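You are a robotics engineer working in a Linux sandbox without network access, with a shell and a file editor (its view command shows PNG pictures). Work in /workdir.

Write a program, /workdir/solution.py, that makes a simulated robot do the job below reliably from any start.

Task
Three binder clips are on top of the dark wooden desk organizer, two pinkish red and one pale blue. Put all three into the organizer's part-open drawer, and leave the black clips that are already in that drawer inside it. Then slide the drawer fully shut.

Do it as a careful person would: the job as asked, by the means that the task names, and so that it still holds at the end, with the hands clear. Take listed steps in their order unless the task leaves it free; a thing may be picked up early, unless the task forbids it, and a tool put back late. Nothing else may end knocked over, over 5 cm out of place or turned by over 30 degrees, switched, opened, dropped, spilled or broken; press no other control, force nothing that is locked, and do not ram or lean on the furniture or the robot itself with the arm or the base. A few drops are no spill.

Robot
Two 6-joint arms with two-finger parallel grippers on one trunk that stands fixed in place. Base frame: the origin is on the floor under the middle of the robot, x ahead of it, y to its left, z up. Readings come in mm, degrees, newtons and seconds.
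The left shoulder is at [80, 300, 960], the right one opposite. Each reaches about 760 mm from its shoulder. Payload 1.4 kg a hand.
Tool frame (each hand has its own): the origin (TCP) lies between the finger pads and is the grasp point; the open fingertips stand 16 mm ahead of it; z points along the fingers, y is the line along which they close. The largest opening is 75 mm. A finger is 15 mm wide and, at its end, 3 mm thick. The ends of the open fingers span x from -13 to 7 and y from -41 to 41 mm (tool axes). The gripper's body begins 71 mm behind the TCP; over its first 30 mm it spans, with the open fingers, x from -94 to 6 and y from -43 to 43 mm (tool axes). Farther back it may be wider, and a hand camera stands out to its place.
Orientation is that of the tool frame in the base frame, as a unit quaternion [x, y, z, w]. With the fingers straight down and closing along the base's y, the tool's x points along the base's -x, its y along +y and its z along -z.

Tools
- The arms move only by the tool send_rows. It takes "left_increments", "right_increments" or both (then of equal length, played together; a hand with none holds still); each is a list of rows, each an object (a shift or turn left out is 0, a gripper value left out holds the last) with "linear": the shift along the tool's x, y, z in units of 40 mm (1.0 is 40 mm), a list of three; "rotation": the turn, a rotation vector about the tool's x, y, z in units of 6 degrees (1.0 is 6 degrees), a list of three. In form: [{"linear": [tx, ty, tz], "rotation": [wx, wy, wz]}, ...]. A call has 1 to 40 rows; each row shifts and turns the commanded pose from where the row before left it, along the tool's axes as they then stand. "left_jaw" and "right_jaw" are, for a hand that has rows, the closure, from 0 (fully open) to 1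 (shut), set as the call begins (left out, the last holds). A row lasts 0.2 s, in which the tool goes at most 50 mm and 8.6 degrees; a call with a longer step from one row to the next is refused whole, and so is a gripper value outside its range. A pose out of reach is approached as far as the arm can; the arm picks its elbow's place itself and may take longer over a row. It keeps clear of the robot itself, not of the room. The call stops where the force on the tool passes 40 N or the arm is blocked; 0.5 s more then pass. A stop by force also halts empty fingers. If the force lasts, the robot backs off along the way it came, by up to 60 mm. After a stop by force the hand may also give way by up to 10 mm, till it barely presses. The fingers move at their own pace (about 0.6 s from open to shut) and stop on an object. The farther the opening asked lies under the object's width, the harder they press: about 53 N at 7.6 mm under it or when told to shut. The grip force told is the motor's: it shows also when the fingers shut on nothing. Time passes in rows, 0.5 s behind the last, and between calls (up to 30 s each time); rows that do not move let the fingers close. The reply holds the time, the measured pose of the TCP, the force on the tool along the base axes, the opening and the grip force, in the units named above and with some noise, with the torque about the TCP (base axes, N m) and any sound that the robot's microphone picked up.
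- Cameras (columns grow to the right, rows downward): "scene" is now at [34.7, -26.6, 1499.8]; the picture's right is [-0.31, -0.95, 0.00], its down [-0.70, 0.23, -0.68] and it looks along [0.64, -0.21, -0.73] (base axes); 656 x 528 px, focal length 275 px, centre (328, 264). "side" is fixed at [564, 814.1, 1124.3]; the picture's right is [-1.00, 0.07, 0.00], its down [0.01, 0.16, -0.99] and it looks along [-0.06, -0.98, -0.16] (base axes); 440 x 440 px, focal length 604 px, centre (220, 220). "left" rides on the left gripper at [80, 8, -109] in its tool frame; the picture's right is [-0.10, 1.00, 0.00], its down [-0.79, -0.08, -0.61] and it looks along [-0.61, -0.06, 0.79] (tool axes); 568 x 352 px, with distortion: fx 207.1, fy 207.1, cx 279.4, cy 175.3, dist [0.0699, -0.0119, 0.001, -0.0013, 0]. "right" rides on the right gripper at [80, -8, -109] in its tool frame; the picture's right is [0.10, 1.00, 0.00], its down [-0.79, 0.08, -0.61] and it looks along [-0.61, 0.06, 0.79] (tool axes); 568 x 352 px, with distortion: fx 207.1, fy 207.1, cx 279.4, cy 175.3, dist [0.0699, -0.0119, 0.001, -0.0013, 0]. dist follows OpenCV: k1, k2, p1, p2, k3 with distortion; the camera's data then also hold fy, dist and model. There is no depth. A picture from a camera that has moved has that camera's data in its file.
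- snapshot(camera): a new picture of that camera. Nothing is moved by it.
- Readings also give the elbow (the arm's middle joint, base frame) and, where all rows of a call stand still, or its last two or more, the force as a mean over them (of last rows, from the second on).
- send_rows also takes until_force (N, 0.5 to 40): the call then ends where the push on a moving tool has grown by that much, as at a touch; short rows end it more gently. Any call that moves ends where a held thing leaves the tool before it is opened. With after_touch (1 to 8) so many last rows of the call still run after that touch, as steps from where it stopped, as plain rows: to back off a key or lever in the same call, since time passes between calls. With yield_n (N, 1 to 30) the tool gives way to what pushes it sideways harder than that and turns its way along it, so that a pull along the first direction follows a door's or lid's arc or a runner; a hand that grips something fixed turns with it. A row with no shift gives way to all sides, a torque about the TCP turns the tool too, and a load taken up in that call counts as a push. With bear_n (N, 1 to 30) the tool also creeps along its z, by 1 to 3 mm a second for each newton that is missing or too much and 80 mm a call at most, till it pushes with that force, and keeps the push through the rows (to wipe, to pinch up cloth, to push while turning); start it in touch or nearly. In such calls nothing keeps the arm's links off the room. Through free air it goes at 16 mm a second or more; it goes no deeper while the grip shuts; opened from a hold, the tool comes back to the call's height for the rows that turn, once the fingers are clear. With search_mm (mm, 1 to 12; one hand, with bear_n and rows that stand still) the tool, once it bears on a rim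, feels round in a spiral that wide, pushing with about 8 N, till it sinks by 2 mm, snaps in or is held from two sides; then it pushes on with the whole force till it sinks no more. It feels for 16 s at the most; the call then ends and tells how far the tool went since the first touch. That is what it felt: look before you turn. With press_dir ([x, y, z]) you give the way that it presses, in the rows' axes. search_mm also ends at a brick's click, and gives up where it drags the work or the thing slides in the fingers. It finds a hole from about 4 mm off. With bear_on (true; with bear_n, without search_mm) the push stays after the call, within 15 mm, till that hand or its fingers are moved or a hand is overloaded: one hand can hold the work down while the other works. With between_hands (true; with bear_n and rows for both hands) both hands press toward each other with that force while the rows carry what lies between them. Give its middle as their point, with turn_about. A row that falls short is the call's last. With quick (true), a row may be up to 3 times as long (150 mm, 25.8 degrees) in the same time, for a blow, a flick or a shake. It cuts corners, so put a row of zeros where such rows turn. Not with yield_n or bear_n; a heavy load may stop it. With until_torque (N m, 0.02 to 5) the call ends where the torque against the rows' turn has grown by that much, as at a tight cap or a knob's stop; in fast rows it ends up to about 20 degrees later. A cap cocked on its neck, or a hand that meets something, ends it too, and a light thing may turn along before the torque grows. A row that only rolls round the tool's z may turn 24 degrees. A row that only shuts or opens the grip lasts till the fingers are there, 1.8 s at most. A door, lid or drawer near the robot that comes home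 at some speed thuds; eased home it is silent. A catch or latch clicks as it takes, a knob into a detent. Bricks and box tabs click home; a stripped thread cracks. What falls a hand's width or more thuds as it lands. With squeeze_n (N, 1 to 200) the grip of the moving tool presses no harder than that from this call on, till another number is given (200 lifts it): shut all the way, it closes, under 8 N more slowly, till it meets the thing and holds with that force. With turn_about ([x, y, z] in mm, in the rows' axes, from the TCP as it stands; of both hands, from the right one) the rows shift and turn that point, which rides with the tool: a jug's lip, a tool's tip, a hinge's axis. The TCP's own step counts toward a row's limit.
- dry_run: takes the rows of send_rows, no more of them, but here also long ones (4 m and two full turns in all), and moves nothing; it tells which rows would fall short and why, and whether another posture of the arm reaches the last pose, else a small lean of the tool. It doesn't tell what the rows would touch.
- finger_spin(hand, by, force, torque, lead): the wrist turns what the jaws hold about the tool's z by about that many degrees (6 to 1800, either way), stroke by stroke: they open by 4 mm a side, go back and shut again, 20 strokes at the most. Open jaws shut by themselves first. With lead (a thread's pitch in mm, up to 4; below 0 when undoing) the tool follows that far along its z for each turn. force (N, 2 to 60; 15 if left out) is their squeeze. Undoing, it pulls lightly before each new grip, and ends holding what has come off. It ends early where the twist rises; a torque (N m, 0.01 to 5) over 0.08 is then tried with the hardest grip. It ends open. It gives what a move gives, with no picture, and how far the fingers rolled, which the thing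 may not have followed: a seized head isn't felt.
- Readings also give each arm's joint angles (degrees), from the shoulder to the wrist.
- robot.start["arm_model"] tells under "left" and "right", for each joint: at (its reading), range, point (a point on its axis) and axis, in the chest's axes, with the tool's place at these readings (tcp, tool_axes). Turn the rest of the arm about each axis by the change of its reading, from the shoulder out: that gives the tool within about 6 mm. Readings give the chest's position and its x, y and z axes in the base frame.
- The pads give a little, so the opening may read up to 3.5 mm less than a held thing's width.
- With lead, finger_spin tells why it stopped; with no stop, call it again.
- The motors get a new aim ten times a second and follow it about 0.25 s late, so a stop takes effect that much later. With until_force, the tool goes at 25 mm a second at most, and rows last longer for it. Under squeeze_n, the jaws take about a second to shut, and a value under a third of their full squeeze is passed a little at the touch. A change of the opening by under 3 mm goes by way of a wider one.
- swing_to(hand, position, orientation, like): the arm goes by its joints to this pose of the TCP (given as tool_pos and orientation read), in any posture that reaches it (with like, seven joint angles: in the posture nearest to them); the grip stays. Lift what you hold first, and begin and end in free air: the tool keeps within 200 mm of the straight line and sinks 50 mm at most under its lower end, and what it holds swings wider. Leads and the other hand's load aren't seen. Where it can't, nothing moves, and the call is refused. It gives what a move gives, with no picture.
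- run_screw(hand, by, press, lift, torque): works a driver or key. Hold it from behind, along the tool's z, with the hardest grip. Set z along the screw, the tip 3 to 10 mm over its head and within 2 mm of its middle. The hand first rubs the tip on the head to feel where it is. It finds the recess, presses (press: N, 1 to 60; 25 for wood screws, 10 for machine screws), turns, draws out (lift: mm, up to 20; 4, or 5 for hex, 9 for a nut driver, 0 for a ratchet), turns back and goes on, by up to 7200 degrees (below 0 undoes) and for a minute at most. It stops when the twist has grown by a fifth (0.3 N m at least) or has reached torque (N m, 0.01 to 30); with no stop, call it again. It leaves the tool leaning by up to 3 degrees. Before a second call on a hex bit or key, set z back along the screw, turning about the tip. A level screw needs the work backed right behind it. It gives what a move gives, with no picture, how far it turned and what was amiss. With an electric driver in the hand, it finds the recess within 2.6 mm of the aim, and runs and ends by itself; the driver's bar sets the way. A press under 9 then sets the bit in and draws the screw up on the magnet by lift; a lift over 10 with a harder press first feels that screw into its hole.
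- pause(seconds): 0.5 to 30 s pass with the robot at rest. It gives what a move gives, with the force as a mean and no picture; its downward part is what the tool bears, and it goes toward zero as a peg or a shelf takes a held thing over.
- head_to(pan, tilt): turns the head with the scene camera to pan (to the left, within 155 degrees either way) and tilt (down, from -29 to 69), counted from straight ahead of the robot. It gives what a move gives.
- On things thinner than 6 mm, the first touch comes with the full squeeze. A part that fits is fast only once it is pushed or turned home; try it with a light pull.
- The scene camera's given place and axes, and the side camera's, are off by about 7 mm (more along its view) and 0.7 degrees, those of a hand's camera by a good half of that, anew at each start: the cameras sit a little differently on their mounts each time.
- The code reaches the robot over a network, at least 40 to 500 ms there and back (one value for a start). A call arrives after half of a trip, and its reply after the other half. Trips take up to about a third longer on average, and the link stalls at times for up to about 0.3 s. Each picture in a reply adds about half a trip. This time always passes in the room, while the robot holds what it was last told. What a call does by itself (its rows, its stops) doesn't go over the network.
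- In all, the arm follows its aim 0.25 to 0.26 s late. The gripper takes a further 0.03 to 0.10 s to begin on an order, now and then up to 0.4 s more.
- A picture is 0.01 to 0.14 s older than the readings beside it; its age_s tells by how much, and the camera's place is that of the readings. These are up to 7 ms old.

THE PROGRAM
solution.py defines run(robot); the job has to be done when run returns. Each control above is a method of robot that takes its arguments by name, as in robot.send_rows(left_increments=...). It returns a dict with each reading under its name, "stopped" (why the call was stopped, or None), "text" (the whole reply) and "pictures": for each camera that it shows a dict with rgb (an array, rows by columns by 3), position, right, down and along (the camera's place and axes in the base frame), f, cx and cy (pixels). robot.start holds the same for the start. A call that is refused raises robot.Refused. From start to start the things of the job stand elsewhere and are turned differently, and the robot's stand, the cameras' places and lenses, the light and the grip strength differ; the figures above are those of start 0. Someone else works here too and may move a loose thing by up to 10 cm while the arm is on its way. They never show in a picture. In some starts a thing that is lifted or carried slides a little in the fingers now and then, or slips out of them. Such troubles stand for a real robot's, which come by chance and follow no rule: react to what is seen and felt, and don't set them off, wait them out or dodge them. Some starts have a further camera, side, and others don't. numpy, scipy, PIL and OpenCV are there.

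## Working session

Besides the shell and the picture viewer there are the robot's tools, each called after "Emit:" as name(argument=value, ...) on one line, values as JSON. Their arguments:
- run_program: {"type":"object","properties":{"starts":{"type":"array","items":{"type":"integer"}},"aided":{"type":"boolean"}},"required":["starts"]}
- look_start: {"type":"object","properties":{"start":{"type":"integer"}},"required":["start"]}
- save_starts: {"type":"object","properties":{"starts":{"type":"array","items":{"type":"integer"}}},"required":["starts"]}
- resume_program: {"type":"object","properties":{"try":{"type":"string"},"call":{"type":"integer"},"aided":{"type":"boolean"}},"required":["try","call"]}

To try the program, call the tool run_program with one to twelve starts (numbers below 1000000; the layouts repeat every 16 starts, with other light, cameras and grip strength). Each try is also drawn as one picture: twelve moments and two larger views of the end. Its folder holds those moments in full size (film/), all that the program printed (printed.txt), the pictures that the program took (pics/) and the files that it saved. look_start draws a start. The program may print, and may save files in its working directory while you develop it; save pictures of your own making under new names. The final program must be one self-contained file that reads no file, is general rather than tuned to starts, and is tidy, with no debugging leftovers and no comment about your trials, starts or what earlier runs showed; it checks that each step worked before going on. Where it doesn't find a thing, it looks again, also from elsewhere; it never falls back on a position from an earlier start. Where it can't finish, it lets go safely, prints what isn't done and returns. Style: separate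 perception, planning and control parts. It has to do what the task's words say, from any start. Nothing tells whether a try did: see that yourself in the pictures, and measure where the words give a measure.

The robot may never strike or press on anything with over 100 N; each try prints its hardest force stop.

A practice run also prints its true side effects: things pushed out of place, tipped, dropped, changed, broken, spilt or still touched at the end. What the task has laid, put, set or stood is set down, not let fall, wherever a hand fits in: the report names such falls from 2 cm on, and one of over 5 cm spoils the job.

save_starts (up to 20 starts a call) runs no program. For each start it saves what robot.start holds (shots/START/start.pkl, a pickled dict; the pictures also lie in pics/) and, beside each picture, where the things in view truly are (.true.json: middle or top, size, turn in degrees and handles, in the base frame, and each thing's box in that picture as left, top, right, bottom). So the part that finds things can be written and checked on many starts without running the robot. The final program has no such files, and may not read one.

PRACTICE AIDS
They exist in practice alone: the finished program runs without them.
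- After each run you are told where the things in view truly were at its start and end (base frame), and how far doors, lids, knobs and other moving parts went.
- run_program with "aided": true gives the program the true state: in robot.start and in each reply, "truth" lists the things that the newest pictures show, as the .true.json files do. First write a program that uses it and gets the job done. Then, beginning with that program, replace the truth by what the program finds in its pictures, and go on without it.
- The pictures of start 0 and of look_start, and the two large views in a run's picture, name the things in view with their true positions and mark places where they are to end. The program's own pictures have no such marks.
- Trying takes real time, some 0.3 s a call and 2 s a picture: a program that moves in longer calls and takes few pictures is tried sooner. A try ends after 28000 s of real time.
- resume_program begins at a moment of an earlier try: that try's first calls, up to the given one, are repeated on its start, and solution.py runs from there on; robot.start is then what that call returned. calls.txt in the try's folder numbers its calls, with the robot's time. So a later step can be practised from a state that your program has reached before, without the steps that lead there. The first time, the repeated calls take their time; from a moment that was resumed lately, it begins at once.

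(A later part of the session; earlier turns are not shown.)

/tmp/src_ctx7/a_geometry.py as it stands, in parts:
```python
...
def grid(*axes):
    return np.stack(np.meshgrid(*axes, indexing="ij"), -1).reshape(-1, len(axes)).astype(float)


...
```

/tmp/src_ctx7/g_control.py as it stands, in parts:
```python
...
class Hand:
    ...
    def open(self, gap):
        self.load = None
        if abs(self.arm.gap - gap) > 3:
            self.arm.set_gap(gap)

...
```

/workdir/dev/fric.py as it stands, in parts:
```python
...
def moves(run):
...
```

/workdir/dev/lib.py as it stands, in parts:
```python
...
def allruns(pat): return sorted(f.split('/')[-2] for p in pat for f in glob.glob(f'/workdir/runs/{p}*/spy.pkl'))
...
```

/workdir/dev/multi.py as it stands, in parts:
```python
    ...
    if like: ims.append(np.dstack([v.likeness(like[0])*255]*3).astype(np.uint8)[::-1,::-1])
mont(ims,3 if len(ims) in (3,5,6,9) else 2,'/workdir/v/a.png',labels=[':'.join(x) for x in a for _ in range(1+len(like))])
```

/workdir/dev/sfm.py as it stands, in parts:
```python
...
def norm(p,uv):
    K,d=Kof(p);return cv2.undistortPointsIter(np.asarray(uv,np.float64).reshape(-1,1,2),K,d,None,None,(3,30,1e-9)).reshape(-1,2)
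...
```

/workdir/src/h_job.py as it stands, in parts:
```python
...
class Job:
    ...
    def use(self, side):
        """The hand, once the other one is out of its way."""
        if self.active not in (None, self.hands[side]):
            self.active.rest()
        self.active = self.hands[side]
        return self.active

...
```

```bash
cd /workdir; cat > /tmp/e.py <<'E'
import sys; sys.path.insert(0,'/workdir/dev')
from fric import *
D={}
for run in allruns(['013','014','016','017','018','019']): D[run]=moves(run)
pickle.dump(D,open('/tmp/moves.pkl','wb'))
E
python3 /tmp/e.py; cat > /tmp/f.py <<'E'
import pickle,numpy as np,matplotlib; matplotlib.use('Agg'); import matplotlib.pyplot as plt
D=pickle.load(open('/tmp/moves.pkl','rb'))
fig,ax=plt.subplots(2,4,figsize=(18,10))
for c,j in enumerate((0,1,2,3)):
  for r,h in enumerate(('left','right')):
    X=[]
    for run in D:
      for m in D[run][h]:
        a=m['aims'][:,j]
        if m['bad'] or m['gap']<1 or len(a)<5 or m['jaw']: continue
        d=m['after'][j]-m['before'][j];e=a[-1]-a[-4]
        reach=np.linalg.norm(m['p'][:2]-[80,300*(1 if h=='left' else -1)])
        X.append((reach,a[-1]-m['after'][j],np.sign(e)*(abs(e)>0.15)))
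    X=np.array(X);ax[r,c].scatter(X[:,0],X[:,1],c=X[:,2],s=6,cmap='coolwarm');ax[r,c].set_title('%s j%d'%(h,j));ax[r,c].grid();ax[r,c].set_ylim(-1.8,1.8)
plt.tight_layout();plt.savefig('/workdir/v/a.png',dpi=80)
E
python3 /tmp/f.py
```

```text
Traceback (most recent call last):
  File "/tmp/f.py", line 1, in <module>
    import pickle,numpy as np,matplotlib; matplotlib.use('Agg'); import matplotlib.pyplot as plt
    ^^^^^^^^^^^^^^^^^^^^^^^^^^^^^^^^^^^^
ModuleNotFoundError: No module named 'matplotlib'
```

View /workdir/v/a.png

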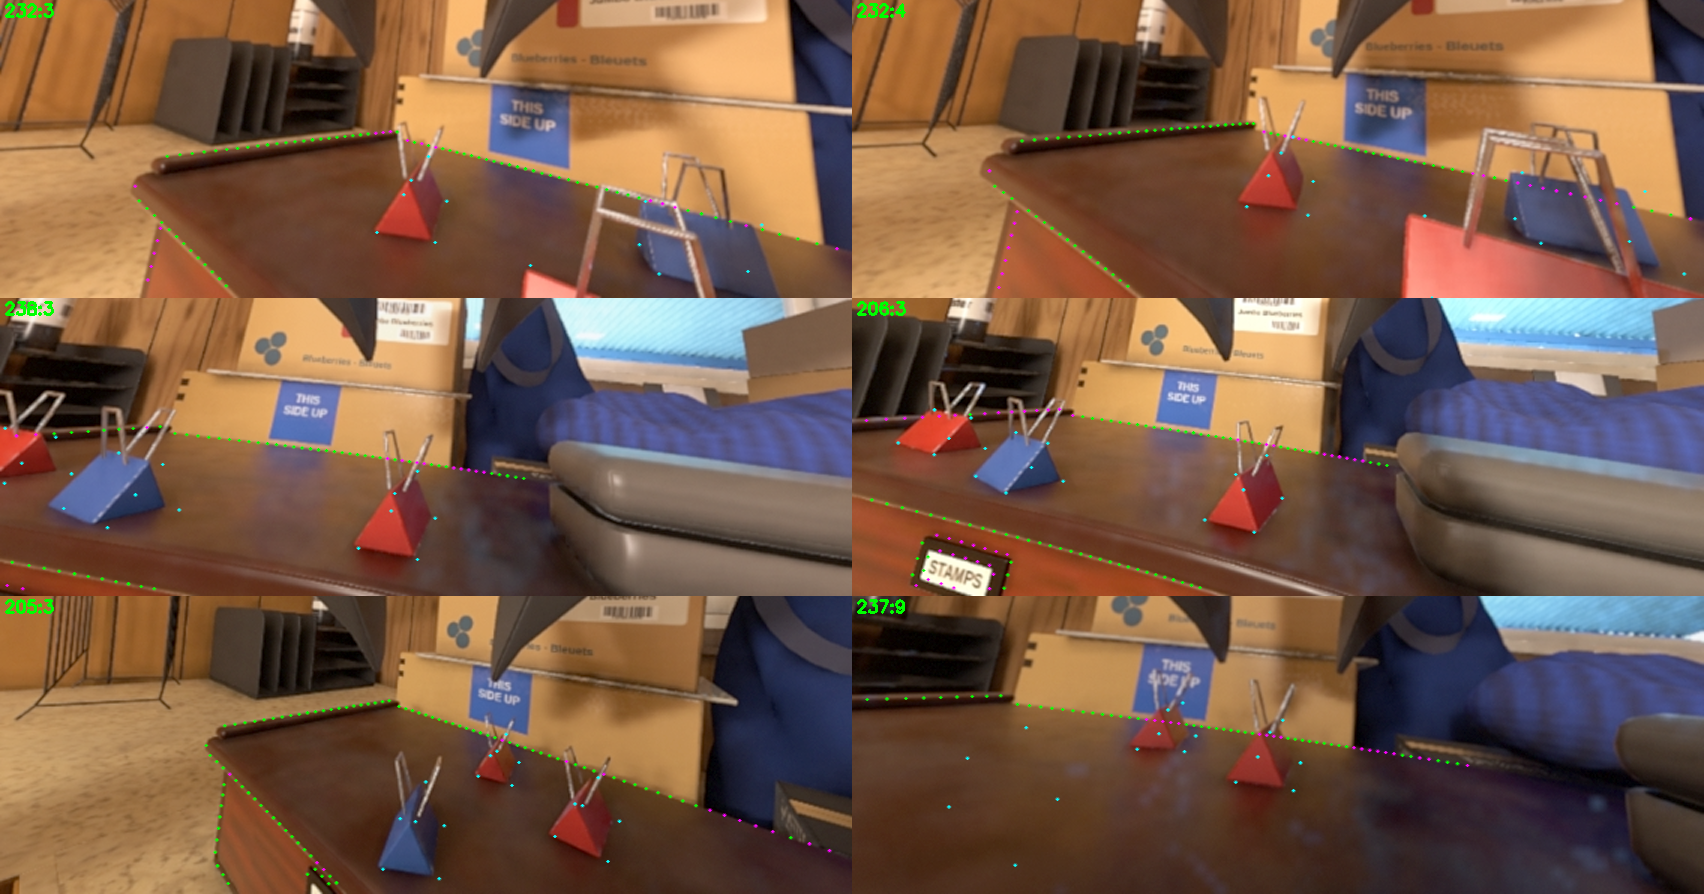

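```bash
cd /workdir; cat > /tmp/f.py <<'E'
import pickle,numpy as np,cv2
np.set_printoptions(precision=2,suppress=True,linewidth=170)
D=pickle.load(open('/tmp/moves.pkl','rb'))
im=np.full((800,1600,3),255,np.uint8)
for c,j in enumerate((0,1,2,3)):
  for r,h in enumerate(('left','right')):
    P=lambda x,y:(int(c*400+(x-150)/620*390),int(r*400+200-np.clip(y,-1.9,1.9)*100))
    for y in np.arange(-1.5,2,.5): cv2.line(im,P(150,y),P(770,y),(200,200,200) if y else (0,0,0))
    for x in range(200,800,100): cv2.line(im,P(x,-1.8),P(x,1.8),(200,200,200))
    cv2.putText(im,'%s j%d'%(h,j),P(160,1.6),0,.6,(0,0,0))
    for run in D:
      for m in D[run][h]:
        a=m['aims'][:,j]
        if m['bad'] or m['gap']<1 or len(a)<5 or m['jaw']: continue
        e=a[-1]-a[-4];s=int(np.sign(e)*(abs(e)>0.15))
        reach=np.linalg.norm(m['p'][:2]-[80,300*(1 if h=='left' else -1)])
        cv2.circle(im,P(reach,a[-1]-m['after'][j]),1,[(0,160,0),(0,0,255),(255,0,0)][s],-1)
cv2.imwrite('/workdir/v/a.png',im)
for run,h in (('018_start234','left'),('019_start256','left')):
  print(run)
  for m in D[run][h]:
    if m['p'][0]>640 and not m['jaw'] and len(m['aims'])>2:
        print(len(m['aims']),m['p'],'before',m['before'][:4],'moved',(m['after']-m['before'])[:4],'lag0',(m['aims'][0]-m['before'])[:4],'lag',(m['aims'][-1]-m['after'])[:4])
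        if len(m['aims'])<10: print('     j1',m['aims'][:,1]-m['before'][1],'j2',m['aims'][:,2]-m['before'][2])
E
python3 /tmp/f.py | cut -c1-220 | head -70
```

```text
018_start234
7 [640.3 226.  883.3] before [-9.33 49.79 57.06 36.03] moved [ 0.01  0.29  3.53 -4.34] lag0 [ 0.31  0.   -0.61  0.06] lag [ 0.23  0.51  0.25 -0.33]
     j1 [0.   0.44 0.69 0.73 0.76 0.78 0.8 ] j2 [-0.61  1.09  2.08  2.76  3.23  3.55  3.78]
23 [686.9  78.4 925.8] before [-50.    60.43  42.78  37.29] moved [ 31.09  -1.86   1.12 -13.46] lag0 [ 0.04  0.21 -1.15  0.96] lag [ 0.22  0.44 -0.66  0.1 ]
9 [687.   79.3 896.4] before [-18.91  58.57  43.9   23.84] moved [ 0.1   0.86  4.71 -5.05] lag0 [ 0.22  0.44 -0.66  0.1 ] lag [ 0.23  1.26 -1.3   0.58]
     j1 [0.44 0.47 1.19 1.61 1.9  1.99 2.05 2.09 2.12] j2 [-0.66 -0.62  1.15  1.71  2.1   2.64  3.    3.25  3.42]
8 [684.8  77.3 863.5] before [-18.81  59.43  48.61  18.79] moved [-0.22  2.06  2.84 -3.77] lag0 [ 0.23  1.26 -1.3   0.58] lag [ 0.15  1.26 -1.8   0.51]
     j1 [1.26 1.45 2.1  2.55 2.86 3.07 3.22 3.32] j2 [-1.3   0.2   0.64  0.79  0.89  0.96  1.01  1.04]
13 [688.4  79.2 869.3] before [-19.03  61.49  51.45  15.02] moved [ 0.2   0.21 -1.44  0.76] lag0 [ 0.15  1.26 -1.8   0.51] lag [ 0.18  1.05 -1.35  0.56]
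7 [687.   78.2 867.6] before [-18.82  61.7   50.01  15.78] moved [-0.06  0.08  0.01  0.26] lag0 [ 0.18  1.05 -1.35  0.56] lag [ 0.09 -0.03 -1.36  0.36]
     j1 [1.05 0.86 0.68 0.51 0.35 0.2  0.05] j2 [-1.35 -0.77 -0.88 -1.   -1.11 -1.23 -1.35]
25 [708.2 219.2 925.2] before [26.45 -0.4  95.07 75.6 ] moved [-39.    61.26 -55.86 -45.25] lag0 [-0.14  0.38 -0.44  0.06] lag [-0.29  1.22 -1.27  0.27]
8 [707.6 215.5 893.5] before [-12.55  60.86  39.21  30.36] moved [-0.2   0.71  5.34 -5.38] lag0 [-0.29  1.22 -1.27  0.27] lag [-0.1   1.22 -0.82 -0.02]
     j1 [1.22 1.42 1.66 1.82 1.86 1.88 1.91 1.93] j2 [-1.27  1.39  2.34  3.    3.63  4.05  4.34  4.53]
7 [708.5 218.1 867.8] before [-12.75  61.57  44.56  24.98] moved [ 0.25  1.12  3.66 -4.79] lag0 [-0.1   1.22 -0.82 -0.02] lag [ 0.08  0.8  -0.84  0.34]
     j1 [1.22 1.33 1.55 1.7  1.8  1.87 1.92] j2 [-0.82  0.89  1.6   2.09  2.43  2.66  2.82]
11 [709.4 214.8 876.3] before [-12.5   62.69  48.22  20.19] moved [-0.29 -0.41 -0.84  0.77] lag0 [ 0.08  0.8  -0.84  0.34] lag [-0.03 -0.53 -0.99  0.21]
4 [713.2 217.3 884.1] before [-12.78  62.28  47.38  20.97] moved [ 0.29 -0.09 -1.    0.06] lag0 [-0.03 -0.53 -0.99  0.21] lag [ 0.07  0.02  0.01 -0.49]
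     j1 [-0.53 -0.38 -0.23 -0.07] j2 [-0.99 -0.77 -0.88 -0.99]
019_start256
27 [665.2  61.6 936.3] before [26.24 -0.64 94.14 75.57] moved [-43.17  55.74 -45.39 -51.93] lag0 [-0.15  0.15  0.06 -0.14] lag [-0.24  0.65 -0.56  0.11]
10 [665.2  63.  995.6] before [-16.93  55.11  48.75  23.64] moved [  0.12   3.97 -21.04  16.89] lag0 [-0.24  0.65 -0.56  0.11] lag [-0.01  0.44 -0.02  0.22]
14 [666.6  54.8 943.3] before [-21.37  36.35  64.15  48.08] moved [  3.42  18.88 -16.88 -24.08] lag0 [-0.18  0.49  0.32 -0.49] lag [ 0.21  0.34  0.72 -0.93]
9 [657.6  67.6 906.6] before [-17.95  55.23  47.27  23.99] moved [ 0.51 -0.69  7.3  -3.12] lag0 [ 0.21  0.34  0.72 -0.93] lag [ 0.2  -0.45  0.09  0.02]
     j1 [ 0.34 -0.21 -1.49 -2.06 -2.45 -2.05 -1.65 -1.35 -1.14] j2 [0.72 0.83 3.2  4.81 5.91 6.52 6.93 7.2  7.39]
7 [664.9  62.5 896.7] before [-17.44  54.54  54.56  20.88] moved [-0.28  2.38 -1.67 -1.61] lag0 [ 0.2  -0.45  0.09  0.02] lag [-0.05  0.63 -0.06 -0.56]
     j1 [-0.45  1.05  1.77  2.27  2.61  2.85  3.01] j2 [ 0.09 -0.6  -1.01 -1.3  -1.5  -1.64 -1.73]
```

View /workdir/v/a.png

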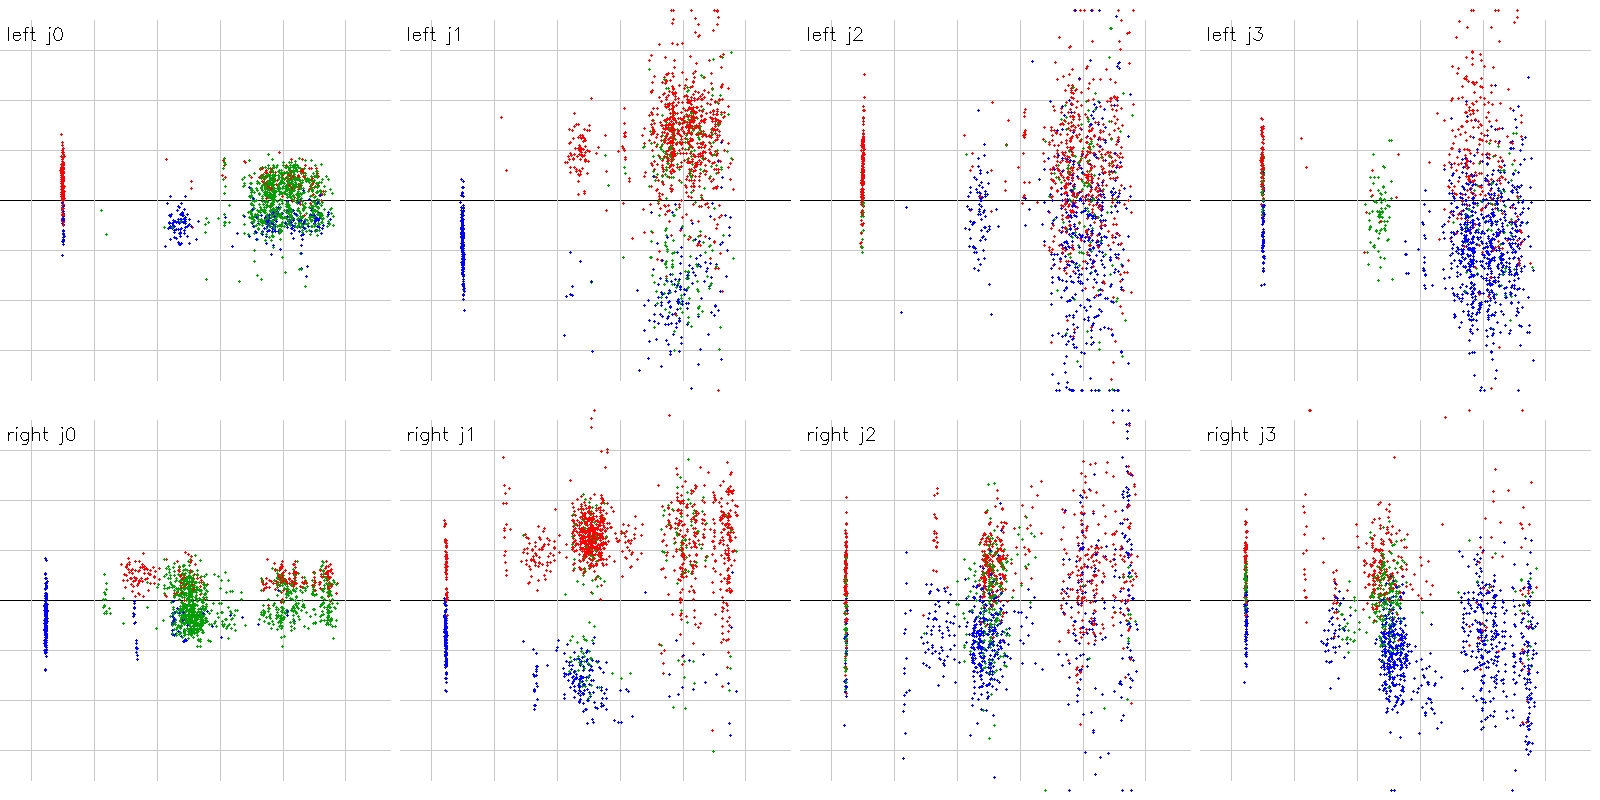

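```bash
cd /workdir; cat mk.sh; ls src; cat src/*.py > solution.py; wc solution.py; python3 -c "import ast,sys; ast.parse(open('solution.py').read())"; grep -n "open(\|pickle\|import " solution.py; awk 'length>120' solution.py | wc -l
```

```text
cd /workdir; cat src/*.py dev/spy.py > solution.py; python3 -c "import ast;ast.parse(open('solution.py').read())"
a_geometry.py
b_models.py
b_zlinkage.py
c_vision.py
d_sight.py
e_things.py
f_planning.py
g_control.py
h_job.py
 1884 10683 92344 solution.py
6:import itertools
7:from dataclasses import dataclass, replace
9:import cv2
10:import numpy as np
11:from scipy.ndimage import map_coordinates
12:from scipy.optimize import minimize
13:from scipy.spatial import ConvexHull
14:from scipy.spatial.transform import Rotation
1630:    def open(self, gap):
1640:            self.open(gap)
1707:            hand.open(grasp.gap)
1719:        hand.open(grasp.gap)
1775:        hand.open(hand.arm.gap + RELEASE_PLAY)
1785:            hand.open(max(hand.arm.gap, 30))
1824:            hand.open(0)
0
```

```bash
cd /workdir; cat src/g_control.py
```

```text
# ======================================================================================
# Control
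# ======================================================================================

EMPTY_GAP = 6.0
FIRM_SQUEEZE = 15.0
RESTING = {"left": Pose((300, 420, 1020), tool_axes(20, 10)), "right": Pose((280, -400, 1010), tool_axes(-20, 10))}


def tool_reading(reply, side):
    return Pose(reply[f"{side}_tool_pos"], Rotation.from_quat(reply[f"{side}_orientation"]).as_matrix())


class Arm:
    """One arm, moved by its readings (base frame)."""

    FRICTION = np.array([0.2, 0.58, 0.33, 0.3, 0.24, 0.27])

    def __init__(self, robot, side):
        self.robot, self.side = robot, side
        self.linkage = Linkage(robot.start, side, Pose())
        self.aim = None
        self.note(robot.start)

    def note(self, reply):
        """Takes the readings. Where the arm was stopped or fell short, it aims anew at where it is."""
        self.read = tool_reading(reply, self.side)
        self.gap = float(reply[f"{self.side}_finger_gap"])
        self.squeeze = float(reply[f"{self.side}_grasp_force"])
        if self.aim is None or reply["stopped"] or "out of reach" in reply["text"]:
            self.aim = self.read

    def send(self, aims, **options):
        """Plays the aims as rows."""
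        for first in range(0, len(aims), 40):
            poses = Pose.row([self.aim, *aims[first:first + 40]])
            rows = [{"linear": (step.p / 40).tolist(), "rotation": (turn_vector(step.R) / 6).tolist()}
                    for step in poses[:-1].inverse() @ poses[1:]]
            reply = self.robot.send_rows(**{f"{self.side}_increments": rows}, **options)
            self.aim = poses[-1]
            self.note(reply)
            if reply["stopped"]:
                raise Trouble(f"the {self.side} arm was stopped: {reply['stopped']}")

    def follow(self, path, **options):
        """Goes along a row of poses, leading each joint by what friction makes it lag."""
        joints, aims = self.linkage.joints(self.read), [self.aim]
        lag = np.clip(self.linkage.joints(self.aim) - joints, -2 * self.FRICTION, 2 * self.FRICTION)
        for wanted in self.linkage.joints(path):
            lag = np.clip(lag + 8 * (wanted - joints), np.minimum(lag, -self.FRICTION), np.maximum(lag, self.FRICTION))
            joints = wanted
            aims.extend(aims[-1].path_to(self.linkage.pose(joints + lag), 40))
        self.send(aims[1:], **options)

    def set_gap(self, gap, rows=4, **options):
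        """Moves the fingers till they are there or press on something.

        The arm first aims at where it is, since a lead would make it creep on meanwhile.
        """
        self.send([self.read])
        closure = float(np.clip(1 - gap / OPEN_GAP, 0, 1))
        self.send([self.aim] * rows, **{f"{self.side}_jaw": closure}, **options)
        for _ in range(3):
            if abs(self.gap - gap) > 3 and self.squeeze < FIRM_SQUEEZE:
                self.send([self.aim] * 4)

    def withdraw(self):
        """Goes straight up, then to its resting pose."""
        self.follow(self.read.path_to(self.read.shifted(max(1000 - self.read.p[2], 0) * UP), 30))
        self.follow(self.read.path_to(RESTING[self.side], 30))


class Hand:
    """An arm with its camera, by which it knows where its tool truly is (organizer's frame)."""

    SQUEEZE = 28.0
    LEAST_SUPPORT = 0.3

    def __init__(self, arm, scene):
        self.arm, self.scene, self.side = arm, scene, arm.side
        start = arm.robot.start
        self.first_view = View(start["pictures"][self.side])
        self.stated = self.first_view.stated.inverse() @ tool_reading(start, self.side)
        self.calibration = Calibration(Linkage(start, self.side, scene.organizer))
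        self.planner = Planner(scene, self.calibration, self.stated.inverse())
        self.in_camera, self.located, self.load = None, False, None

    @property
    def pose(self):
        return self.calibration.true(self.scene.organizer.inverse() @ self.arm.read)

    def look(self, load_in_view=False):
        """Takes a picture, and corrects by it the hand's place, the drawer's opening and a load in full view."""
        view = View(self.arm.robot.snapshot(camera=self.side)["pictures"][self.side])
        if self.in_camera is None:
            self.in_camera = find_fingers([view, self.first_view], self.stated)
        view.cover([solid.placed(self.in_camera) for solid in hand_solids(self.arm.gap)], 3)
        if load_in_view:
            view.pose = self.in_camera.inverse()
            self.load = fit_clip(view, self.load, (7, 3, 7, 3, 6, 3)) or self.load
        if self.load:
            view.cover([self.load.solid().placed(self.in_camera)], 3)
        self.locate(view)
        return view

    def locate(self, view):
        read = self.scene.organizer.inverse() @ view.stated @ self.stated
        self.calibration.move_to(read)
        locator = Locator(view, read, self.calibration, self.in_camera, self.scene)
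        fit = locator.fit(self.scene.opening, lost=not self.located)
        if self.located and fit.support() < self.LEAST_SUPPORT:
            fit = locator.fit(self.scene.opening, lost=True)
        if fit.support() >= self.LEAST_SUPPORT:
            self.calibration.state, self.calibration.cov = fit.x[:-1], fit.cov[:-1, :-1]
            self.scene.slide_drawer(fit.x[-1], np.sqrt(fit.cov[-1, -1]))
            self.located = True
        elif not self.located:
            raise Trouble(f"the {self.side} hand's camera doesn't make out the organizer")
        view.pose = self.calibration.true(read) @ self.in_camera.inverse()

    def overlooking_height(self, tool, thing):
        """A height above the tool's pose from which the camera has the whole thing in view."""
        for height in (60, 45):
            corners = (self.stated @ tool.shifted(height * UP).inverse() @ thing.pose)(thing.kind.corners)
            if self.first_view.shows(self.first_view.project(corners), 15).all():
                return height
        return 30

    def router(self, but=None):
        checks = self.planner.checks(self.arm.gap, self.scene.obstacles(but), self.load)
        return Router(self.planner, checks, laden=self.load is not None)

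    def follow(self, path):
        self.arm.follow(self.scene.organizer @ self.calibration.reading(path))
        if self.load and self.arm.gap < EMPTY_GAP:
            raise Trouble("the clip slipped out of the fingers")

    def move(self, goal, short=0.0):
        """Goes to the goal, or stops so much short of it on the way down."""
        router = self.router()
        self.follow(router.paced(router.route(self.pose, goal, short)))

    def arrive(self, goal):
        """Goes to the goal and makes up for what friction leaves of the way; tells whether it got there."""
        self.move(goal)
        for _ in range(2):
            if np.linalg.norm(self.pose.p - goal.p) > 2.8:
                self.follow(self.pose.path_to(goal, 1.2))
        return np.linalg.norm(self.pose.p - goal.p) < 6.5

    def rise(self, height, but=None):
        router = self.router(but)
        self.follow(router.paced(router.climb(self.pose, height)))

    def rest(self):
        resting = self.scene.organizer.inverse() @ RESTING[self.side]
        if np.linalg.norm(self.arm.read.p - RESTING[self.side].p) > 40:
            self.move(self.calibration.true(resting))

    def open(self, gap):
        self.load = None
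        if abs(self.arm.gap - gap) > 3:
            self.arm.set_gap(gap)

    def grip(self, clip):
        """Shuts the fingers on the clip; opens them again if they have no good hold of it."""
        gap = self.arm.gap
        self.arm.set_gap(0, rows=8, squeeze_n=self.SQUEEZE)
        if self.arm.gap < EMPTY_GAP or not squarely_held(clip.kind, self.arm.gap):
            self.open(gap)
            raise Trouble("the fingers got no good hold of a clip")
        self.load = as_held(self.pose, clip)
```

```bash
cd /workdir; cat src/h_job.py
```

```text
# ======================================================================================
# The job
# ======================================================================================

HEAD_LOOKS = [(0, 48), (-15, 52), (15, 44), (0, 38)]
# A hand's viewpoints: place, heading and tilt. The first of each shows much of the organizer.
VIEWPOINTS = {"left": [((-170, 170, 160), 0, 20), ((-120, 140, 110), -20, 28), ((-130, 260, 100), 5, 25),
                       ((-150, -20, 80), -60, 15)],
              "right": [((-235, -150, 150), 0, 20), ((-150, -170, 70), 60, 15), ((-130, -150, 60), -50, 15),
                        ((-130, -100, 130), 25, 20)]}
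MOST_TROUBLES = 10
SHUT = 1.0


class Job:
    def __init__(self, robot):
        self.robot = robot
        self.arms = {side: Arm(robot, side) for side in ("left", "right")}
        self.scene, self.hands, self.active = None, {}, None

    def find_scene(self):
        for arm in self.arms.values():
            arm.withdraw()
        for pan, tilt in HEAD_LOOKS:
            self.robot.head_to(pan=pan, tilt=tilt)
            view = View(self.robot.snapshot(camera="scene")["pictures"]["scene"])
            organizer, opening, support = find_organizer(view)
            if support > 0.5:
                self.scene = Scene(organizer, opening)
                self.scene.hat = find_hat(view, self.scene.top())
                self.scene.update(view, ON_TOP)
                self.hands = {side: Hand(arm, self.scene) for side, arm in self.arms.items()}
                return
        raise Trouble("the organizer was not found")

    def use(self, side):
        """The hand, once the other one is out of its way."""
        if self.active not in (None, self.hands[side]):
            self.active.rest()
        self.active = self.hands[side]
        return self.active

    def view_from(self, side, number):
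        hand = self.use(side)
        place, heading, tilt = VIEWPOINTS[side][number]
        hand.move(hand.planner.within_reach(Pose(place, tool_axes(heading, tilt))))
        self.scene.update(hand.look(), EVERYTHING if side == "right" else ON_TOP)

    def survey(self):
        for side, number in (("right", 0), ("right", 1), ("left", 0)):
            self.view_from(side, number)

    def search(self):
        """Looks from one place after another till all clips are accounted for."""
        for side in sorted(self.hands, key=lambda side: self.hands[side] is not self.active):
            for number in range(len(VIEWPOINTS[side])):
                if not self.scene.all_found():
                    self.view_from(side, number)

    def hover(self, hand, clip, grasp):
        """Brings the open hand over the clip; gives the grasp that suits the clip as it is seen from there."""
        for _ in range(3):
            hand.open(grasp.gap)
            hand.move(grasp.tool, short=hand.overlooking_height(grasp.tool, clip))
            view = hand.look()
            if clip not in self.scene.update(view, ON_TOP) and self.scene.presence(view, clip, hidden=0) < 0.6:
                self.scene.forget(clip)
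                raise Trouble("a clip is not where it was seen")
            grasps = hand.planner.grasps(clip, self.scene.obstacles(clip), near=grasp.tool)
            if not grasps:
                raise Trouble("a clip can't be grasped as it lies now")
            before, grasp = grasp, min(grasps, key=lambda other: other.cost + (other.hold != grasp.hold))
            if before.tool.way_to(grasp.tool) < 60:
                break
        hand.open(grasp.gap)
        return grasp

    def close_in(self, hand, clip, tool):
        """Stops just short of the tool's pose; gives that pose corrected by where the clip is from there."""
        for _ in range(3):
            hand.move(tool, short=22.5)
            view = hand.look()
            seen = fit_clip(view, clip, (7, 7, 5, 2, 2, 5))
            if seen is None:
                if self.scene.presence(view, clip) < 0.3:
                    self.scene.forget(clip)
                    raise Trouble("a clip is no longer where it was seen")
                break
            shift = seen.middle - clip.middle
            clip.pose, tool = seen.pose, tool.shifted(shift)
            if np.linalg.norm(shift) < 7:
                break
        return tool

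    def pick(self, hand, clip, grasp):
        try:
            hand.arrive(self.close_in(hand, clip, self.hover(hand, clip, grasp).tool))
            self.scene.forget(clip)
            self.scene.untouched = False
            hand.grip(clip)
        except Trouble:
            hand.planner.failed_grasps.append(grasp.tool)
            raise

    def setting_near(self, hand, spots, wish):
        poses, _ = hand.planner.settings(hand.load, hand.arm.gap + RELEASE_PLAY, spots, self.scene.obstacles(),
                                         lambda tools: wish.way_to(tools) / 60)
        if not len(poses):
            raise Trouble("there is no room to set the clip down")
        return poses[0]

    def lower(self, hand, spots, setting):
        """Brings the held clip down on one of the spots, near the setting unless something is in the way."""
        for _ in range(3):
            setting = self.setting_near(hand, spots, setting)
            hand.move(setting, short=75)
            self.scene.update(hand.look(load_in_view=True), EVERYTHING if spots[0, 2] == FLOOR_Z else ON_TOP)
            setting = self.setting_near(hand, spots, setting)
            hand.move(setting, short=30)
            hand.look()
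            if hand.arrive(setting):
                return
            hand.rise(60)
            spots = spots[np.linalg.norm((spots - setting(hand.load.middle))[:, :2], axis=1) > 20]
        raise Trouble("something keeps the clip from coming down")

    def set_down(self, hand, spots, setting):
        self.lower(hand, spots, setting)
        clip = at_rest(hand.pose, hand.load, spots[0, 2])
        self.scene.things.append(clip)
        hand.open(hand.arm.gap + RELEASE_PLAY)
        hand.rise(90, but=clip)
        self.scene.update(hand.look(), COLOURED)

    def free_hand(self):
        """After a trouble: sets down what the hand in use still holds and lifts it off the work."""
        hand = self.active
        if hand.load and hand.arm.gap > EMPTY_GAP:
            self.set_down(hand, self.scene.top_spots(), hand.pose)
        else:
            hand.open(max(hand.arm.gap, 30))
            hand.rise(60)
            self.scene.update(hand.look(), COLOURED)

    def next_transfer(self):
        """The best transfer. Where there is none, the clips may have been misread and are looked for anew."""
        planners = {side: hand.planner for side, hand in self.hands.items()}
        try:
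            return choose_transfer(self.scene, planners, self.scene.outside())
        except Trouble:
            for clip in self.scene.outside():
                self.scene.forget(clip)
            raise

    def stow_clips(self):
        """Returns once fresh pictures of the drawer and the top show no clip outside the drawer."""
        for _ in range(9):
            self.search()
            if not self.scene.outside():
                for number in (1, 2):
                    self.view_from("right", number)
                self.search()
            if not self.scene.outside():
                return
            transfer = self.next_transfer()
            hand = self.use(transfer.side)
            self.pick(hand, transfer.clip, transfer.grasp)
            self.set_down(hand, transfer.spots, transfer.setting)
        raise Trouble("the clips don't get into the drawer")

    def push_drawer(self, hand, tool, stride):
        """Pushes the drawer's face with the shut fingers till the tool is at the pose."""
        hand.follow(hand.pose.path_to(tool, stride))
        self.scene.slide_drawer(max(FRONT_X - hand.pose(finger_tips(0))[:, 0].max(), 0), 5)

    def shut_drawer(self):
        hand = self.use("right")
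        for beyond in (10, 14, 18):
            home = hand.planner.push()
            hand.open(0)
            hand.move(home.shifted((-self.scene.opening - 25, 0, 0)))
            hand.look()
            if self.scene.opening > 20:
                self.push_drawer(hand, home.shifted((-7, 0, 0)), 4)
                hand.look()
            self.push_drawer(hand, home.shifted((beyond, 0, 0)), 0.5)
            hand.follow(hand.pose.path_to(home.shifted((-40, 0, 0)), 10))
            self.view_from("right", 0)
            if self.scene.opening < SHUT:
                return
        raise Trouble("the drawer doesn't go fully shut")

    def persist(self, step):
        """Repeats the step after a trouble, a few times, and surveys the scene anew if troubles go on."""
        for troubles in range(MOST_TROUBLES):
            try:
                if troubles:
                    self.free_hand()
                if troubles in (3, 6):
                    self.survey()
                return step()
            except (Trouble, self.robot.Refused) as trouble:
                if troubles == MOST_TROUBLES - 1:
                    raise
                print(f"Trying again: {trouble}.")

    def do(self):
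        self.find_scene()
        for step in (self.survey, self.stow_clips, self.shut_drawer):
            self.persist(step)
        if not self.scene.all_found():
            raise Trouble("a clip is nowhere to be seen")
        self.active.rest()

    def give_up(self):
        """Lets go safely and takes the hand off the work, as far as that can be done."""
        if self.active:
            for step in (self.free_hand, self.active.rest):
                try:
                    step()
                except Exception as trouble:
                    print(f"While letting go: {trouble}.")

    def left_undone(self):
        if self.scene is None:
            return "no clip was moved and the drawer was not shut"
        stowed = sum(self.scene.in_drawer(clip) for kind in COLOURED for clip in self.scene.believed(kind))
        state = "shut" if self.scene.opening < SHUT else "not shut"
        return f"{stowed} of the 3 clips are in the drawer, and it is {state}"


def run(robot):
    job = Job(robot)
    try:
        job.do()
    except Exception as trouble:
        job.give_up()
        print(f"Not done, as {trouble}: {job.left_undone()}.")
    else:
        print("Done: the three clips are in the drawer and it is shut.")
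```

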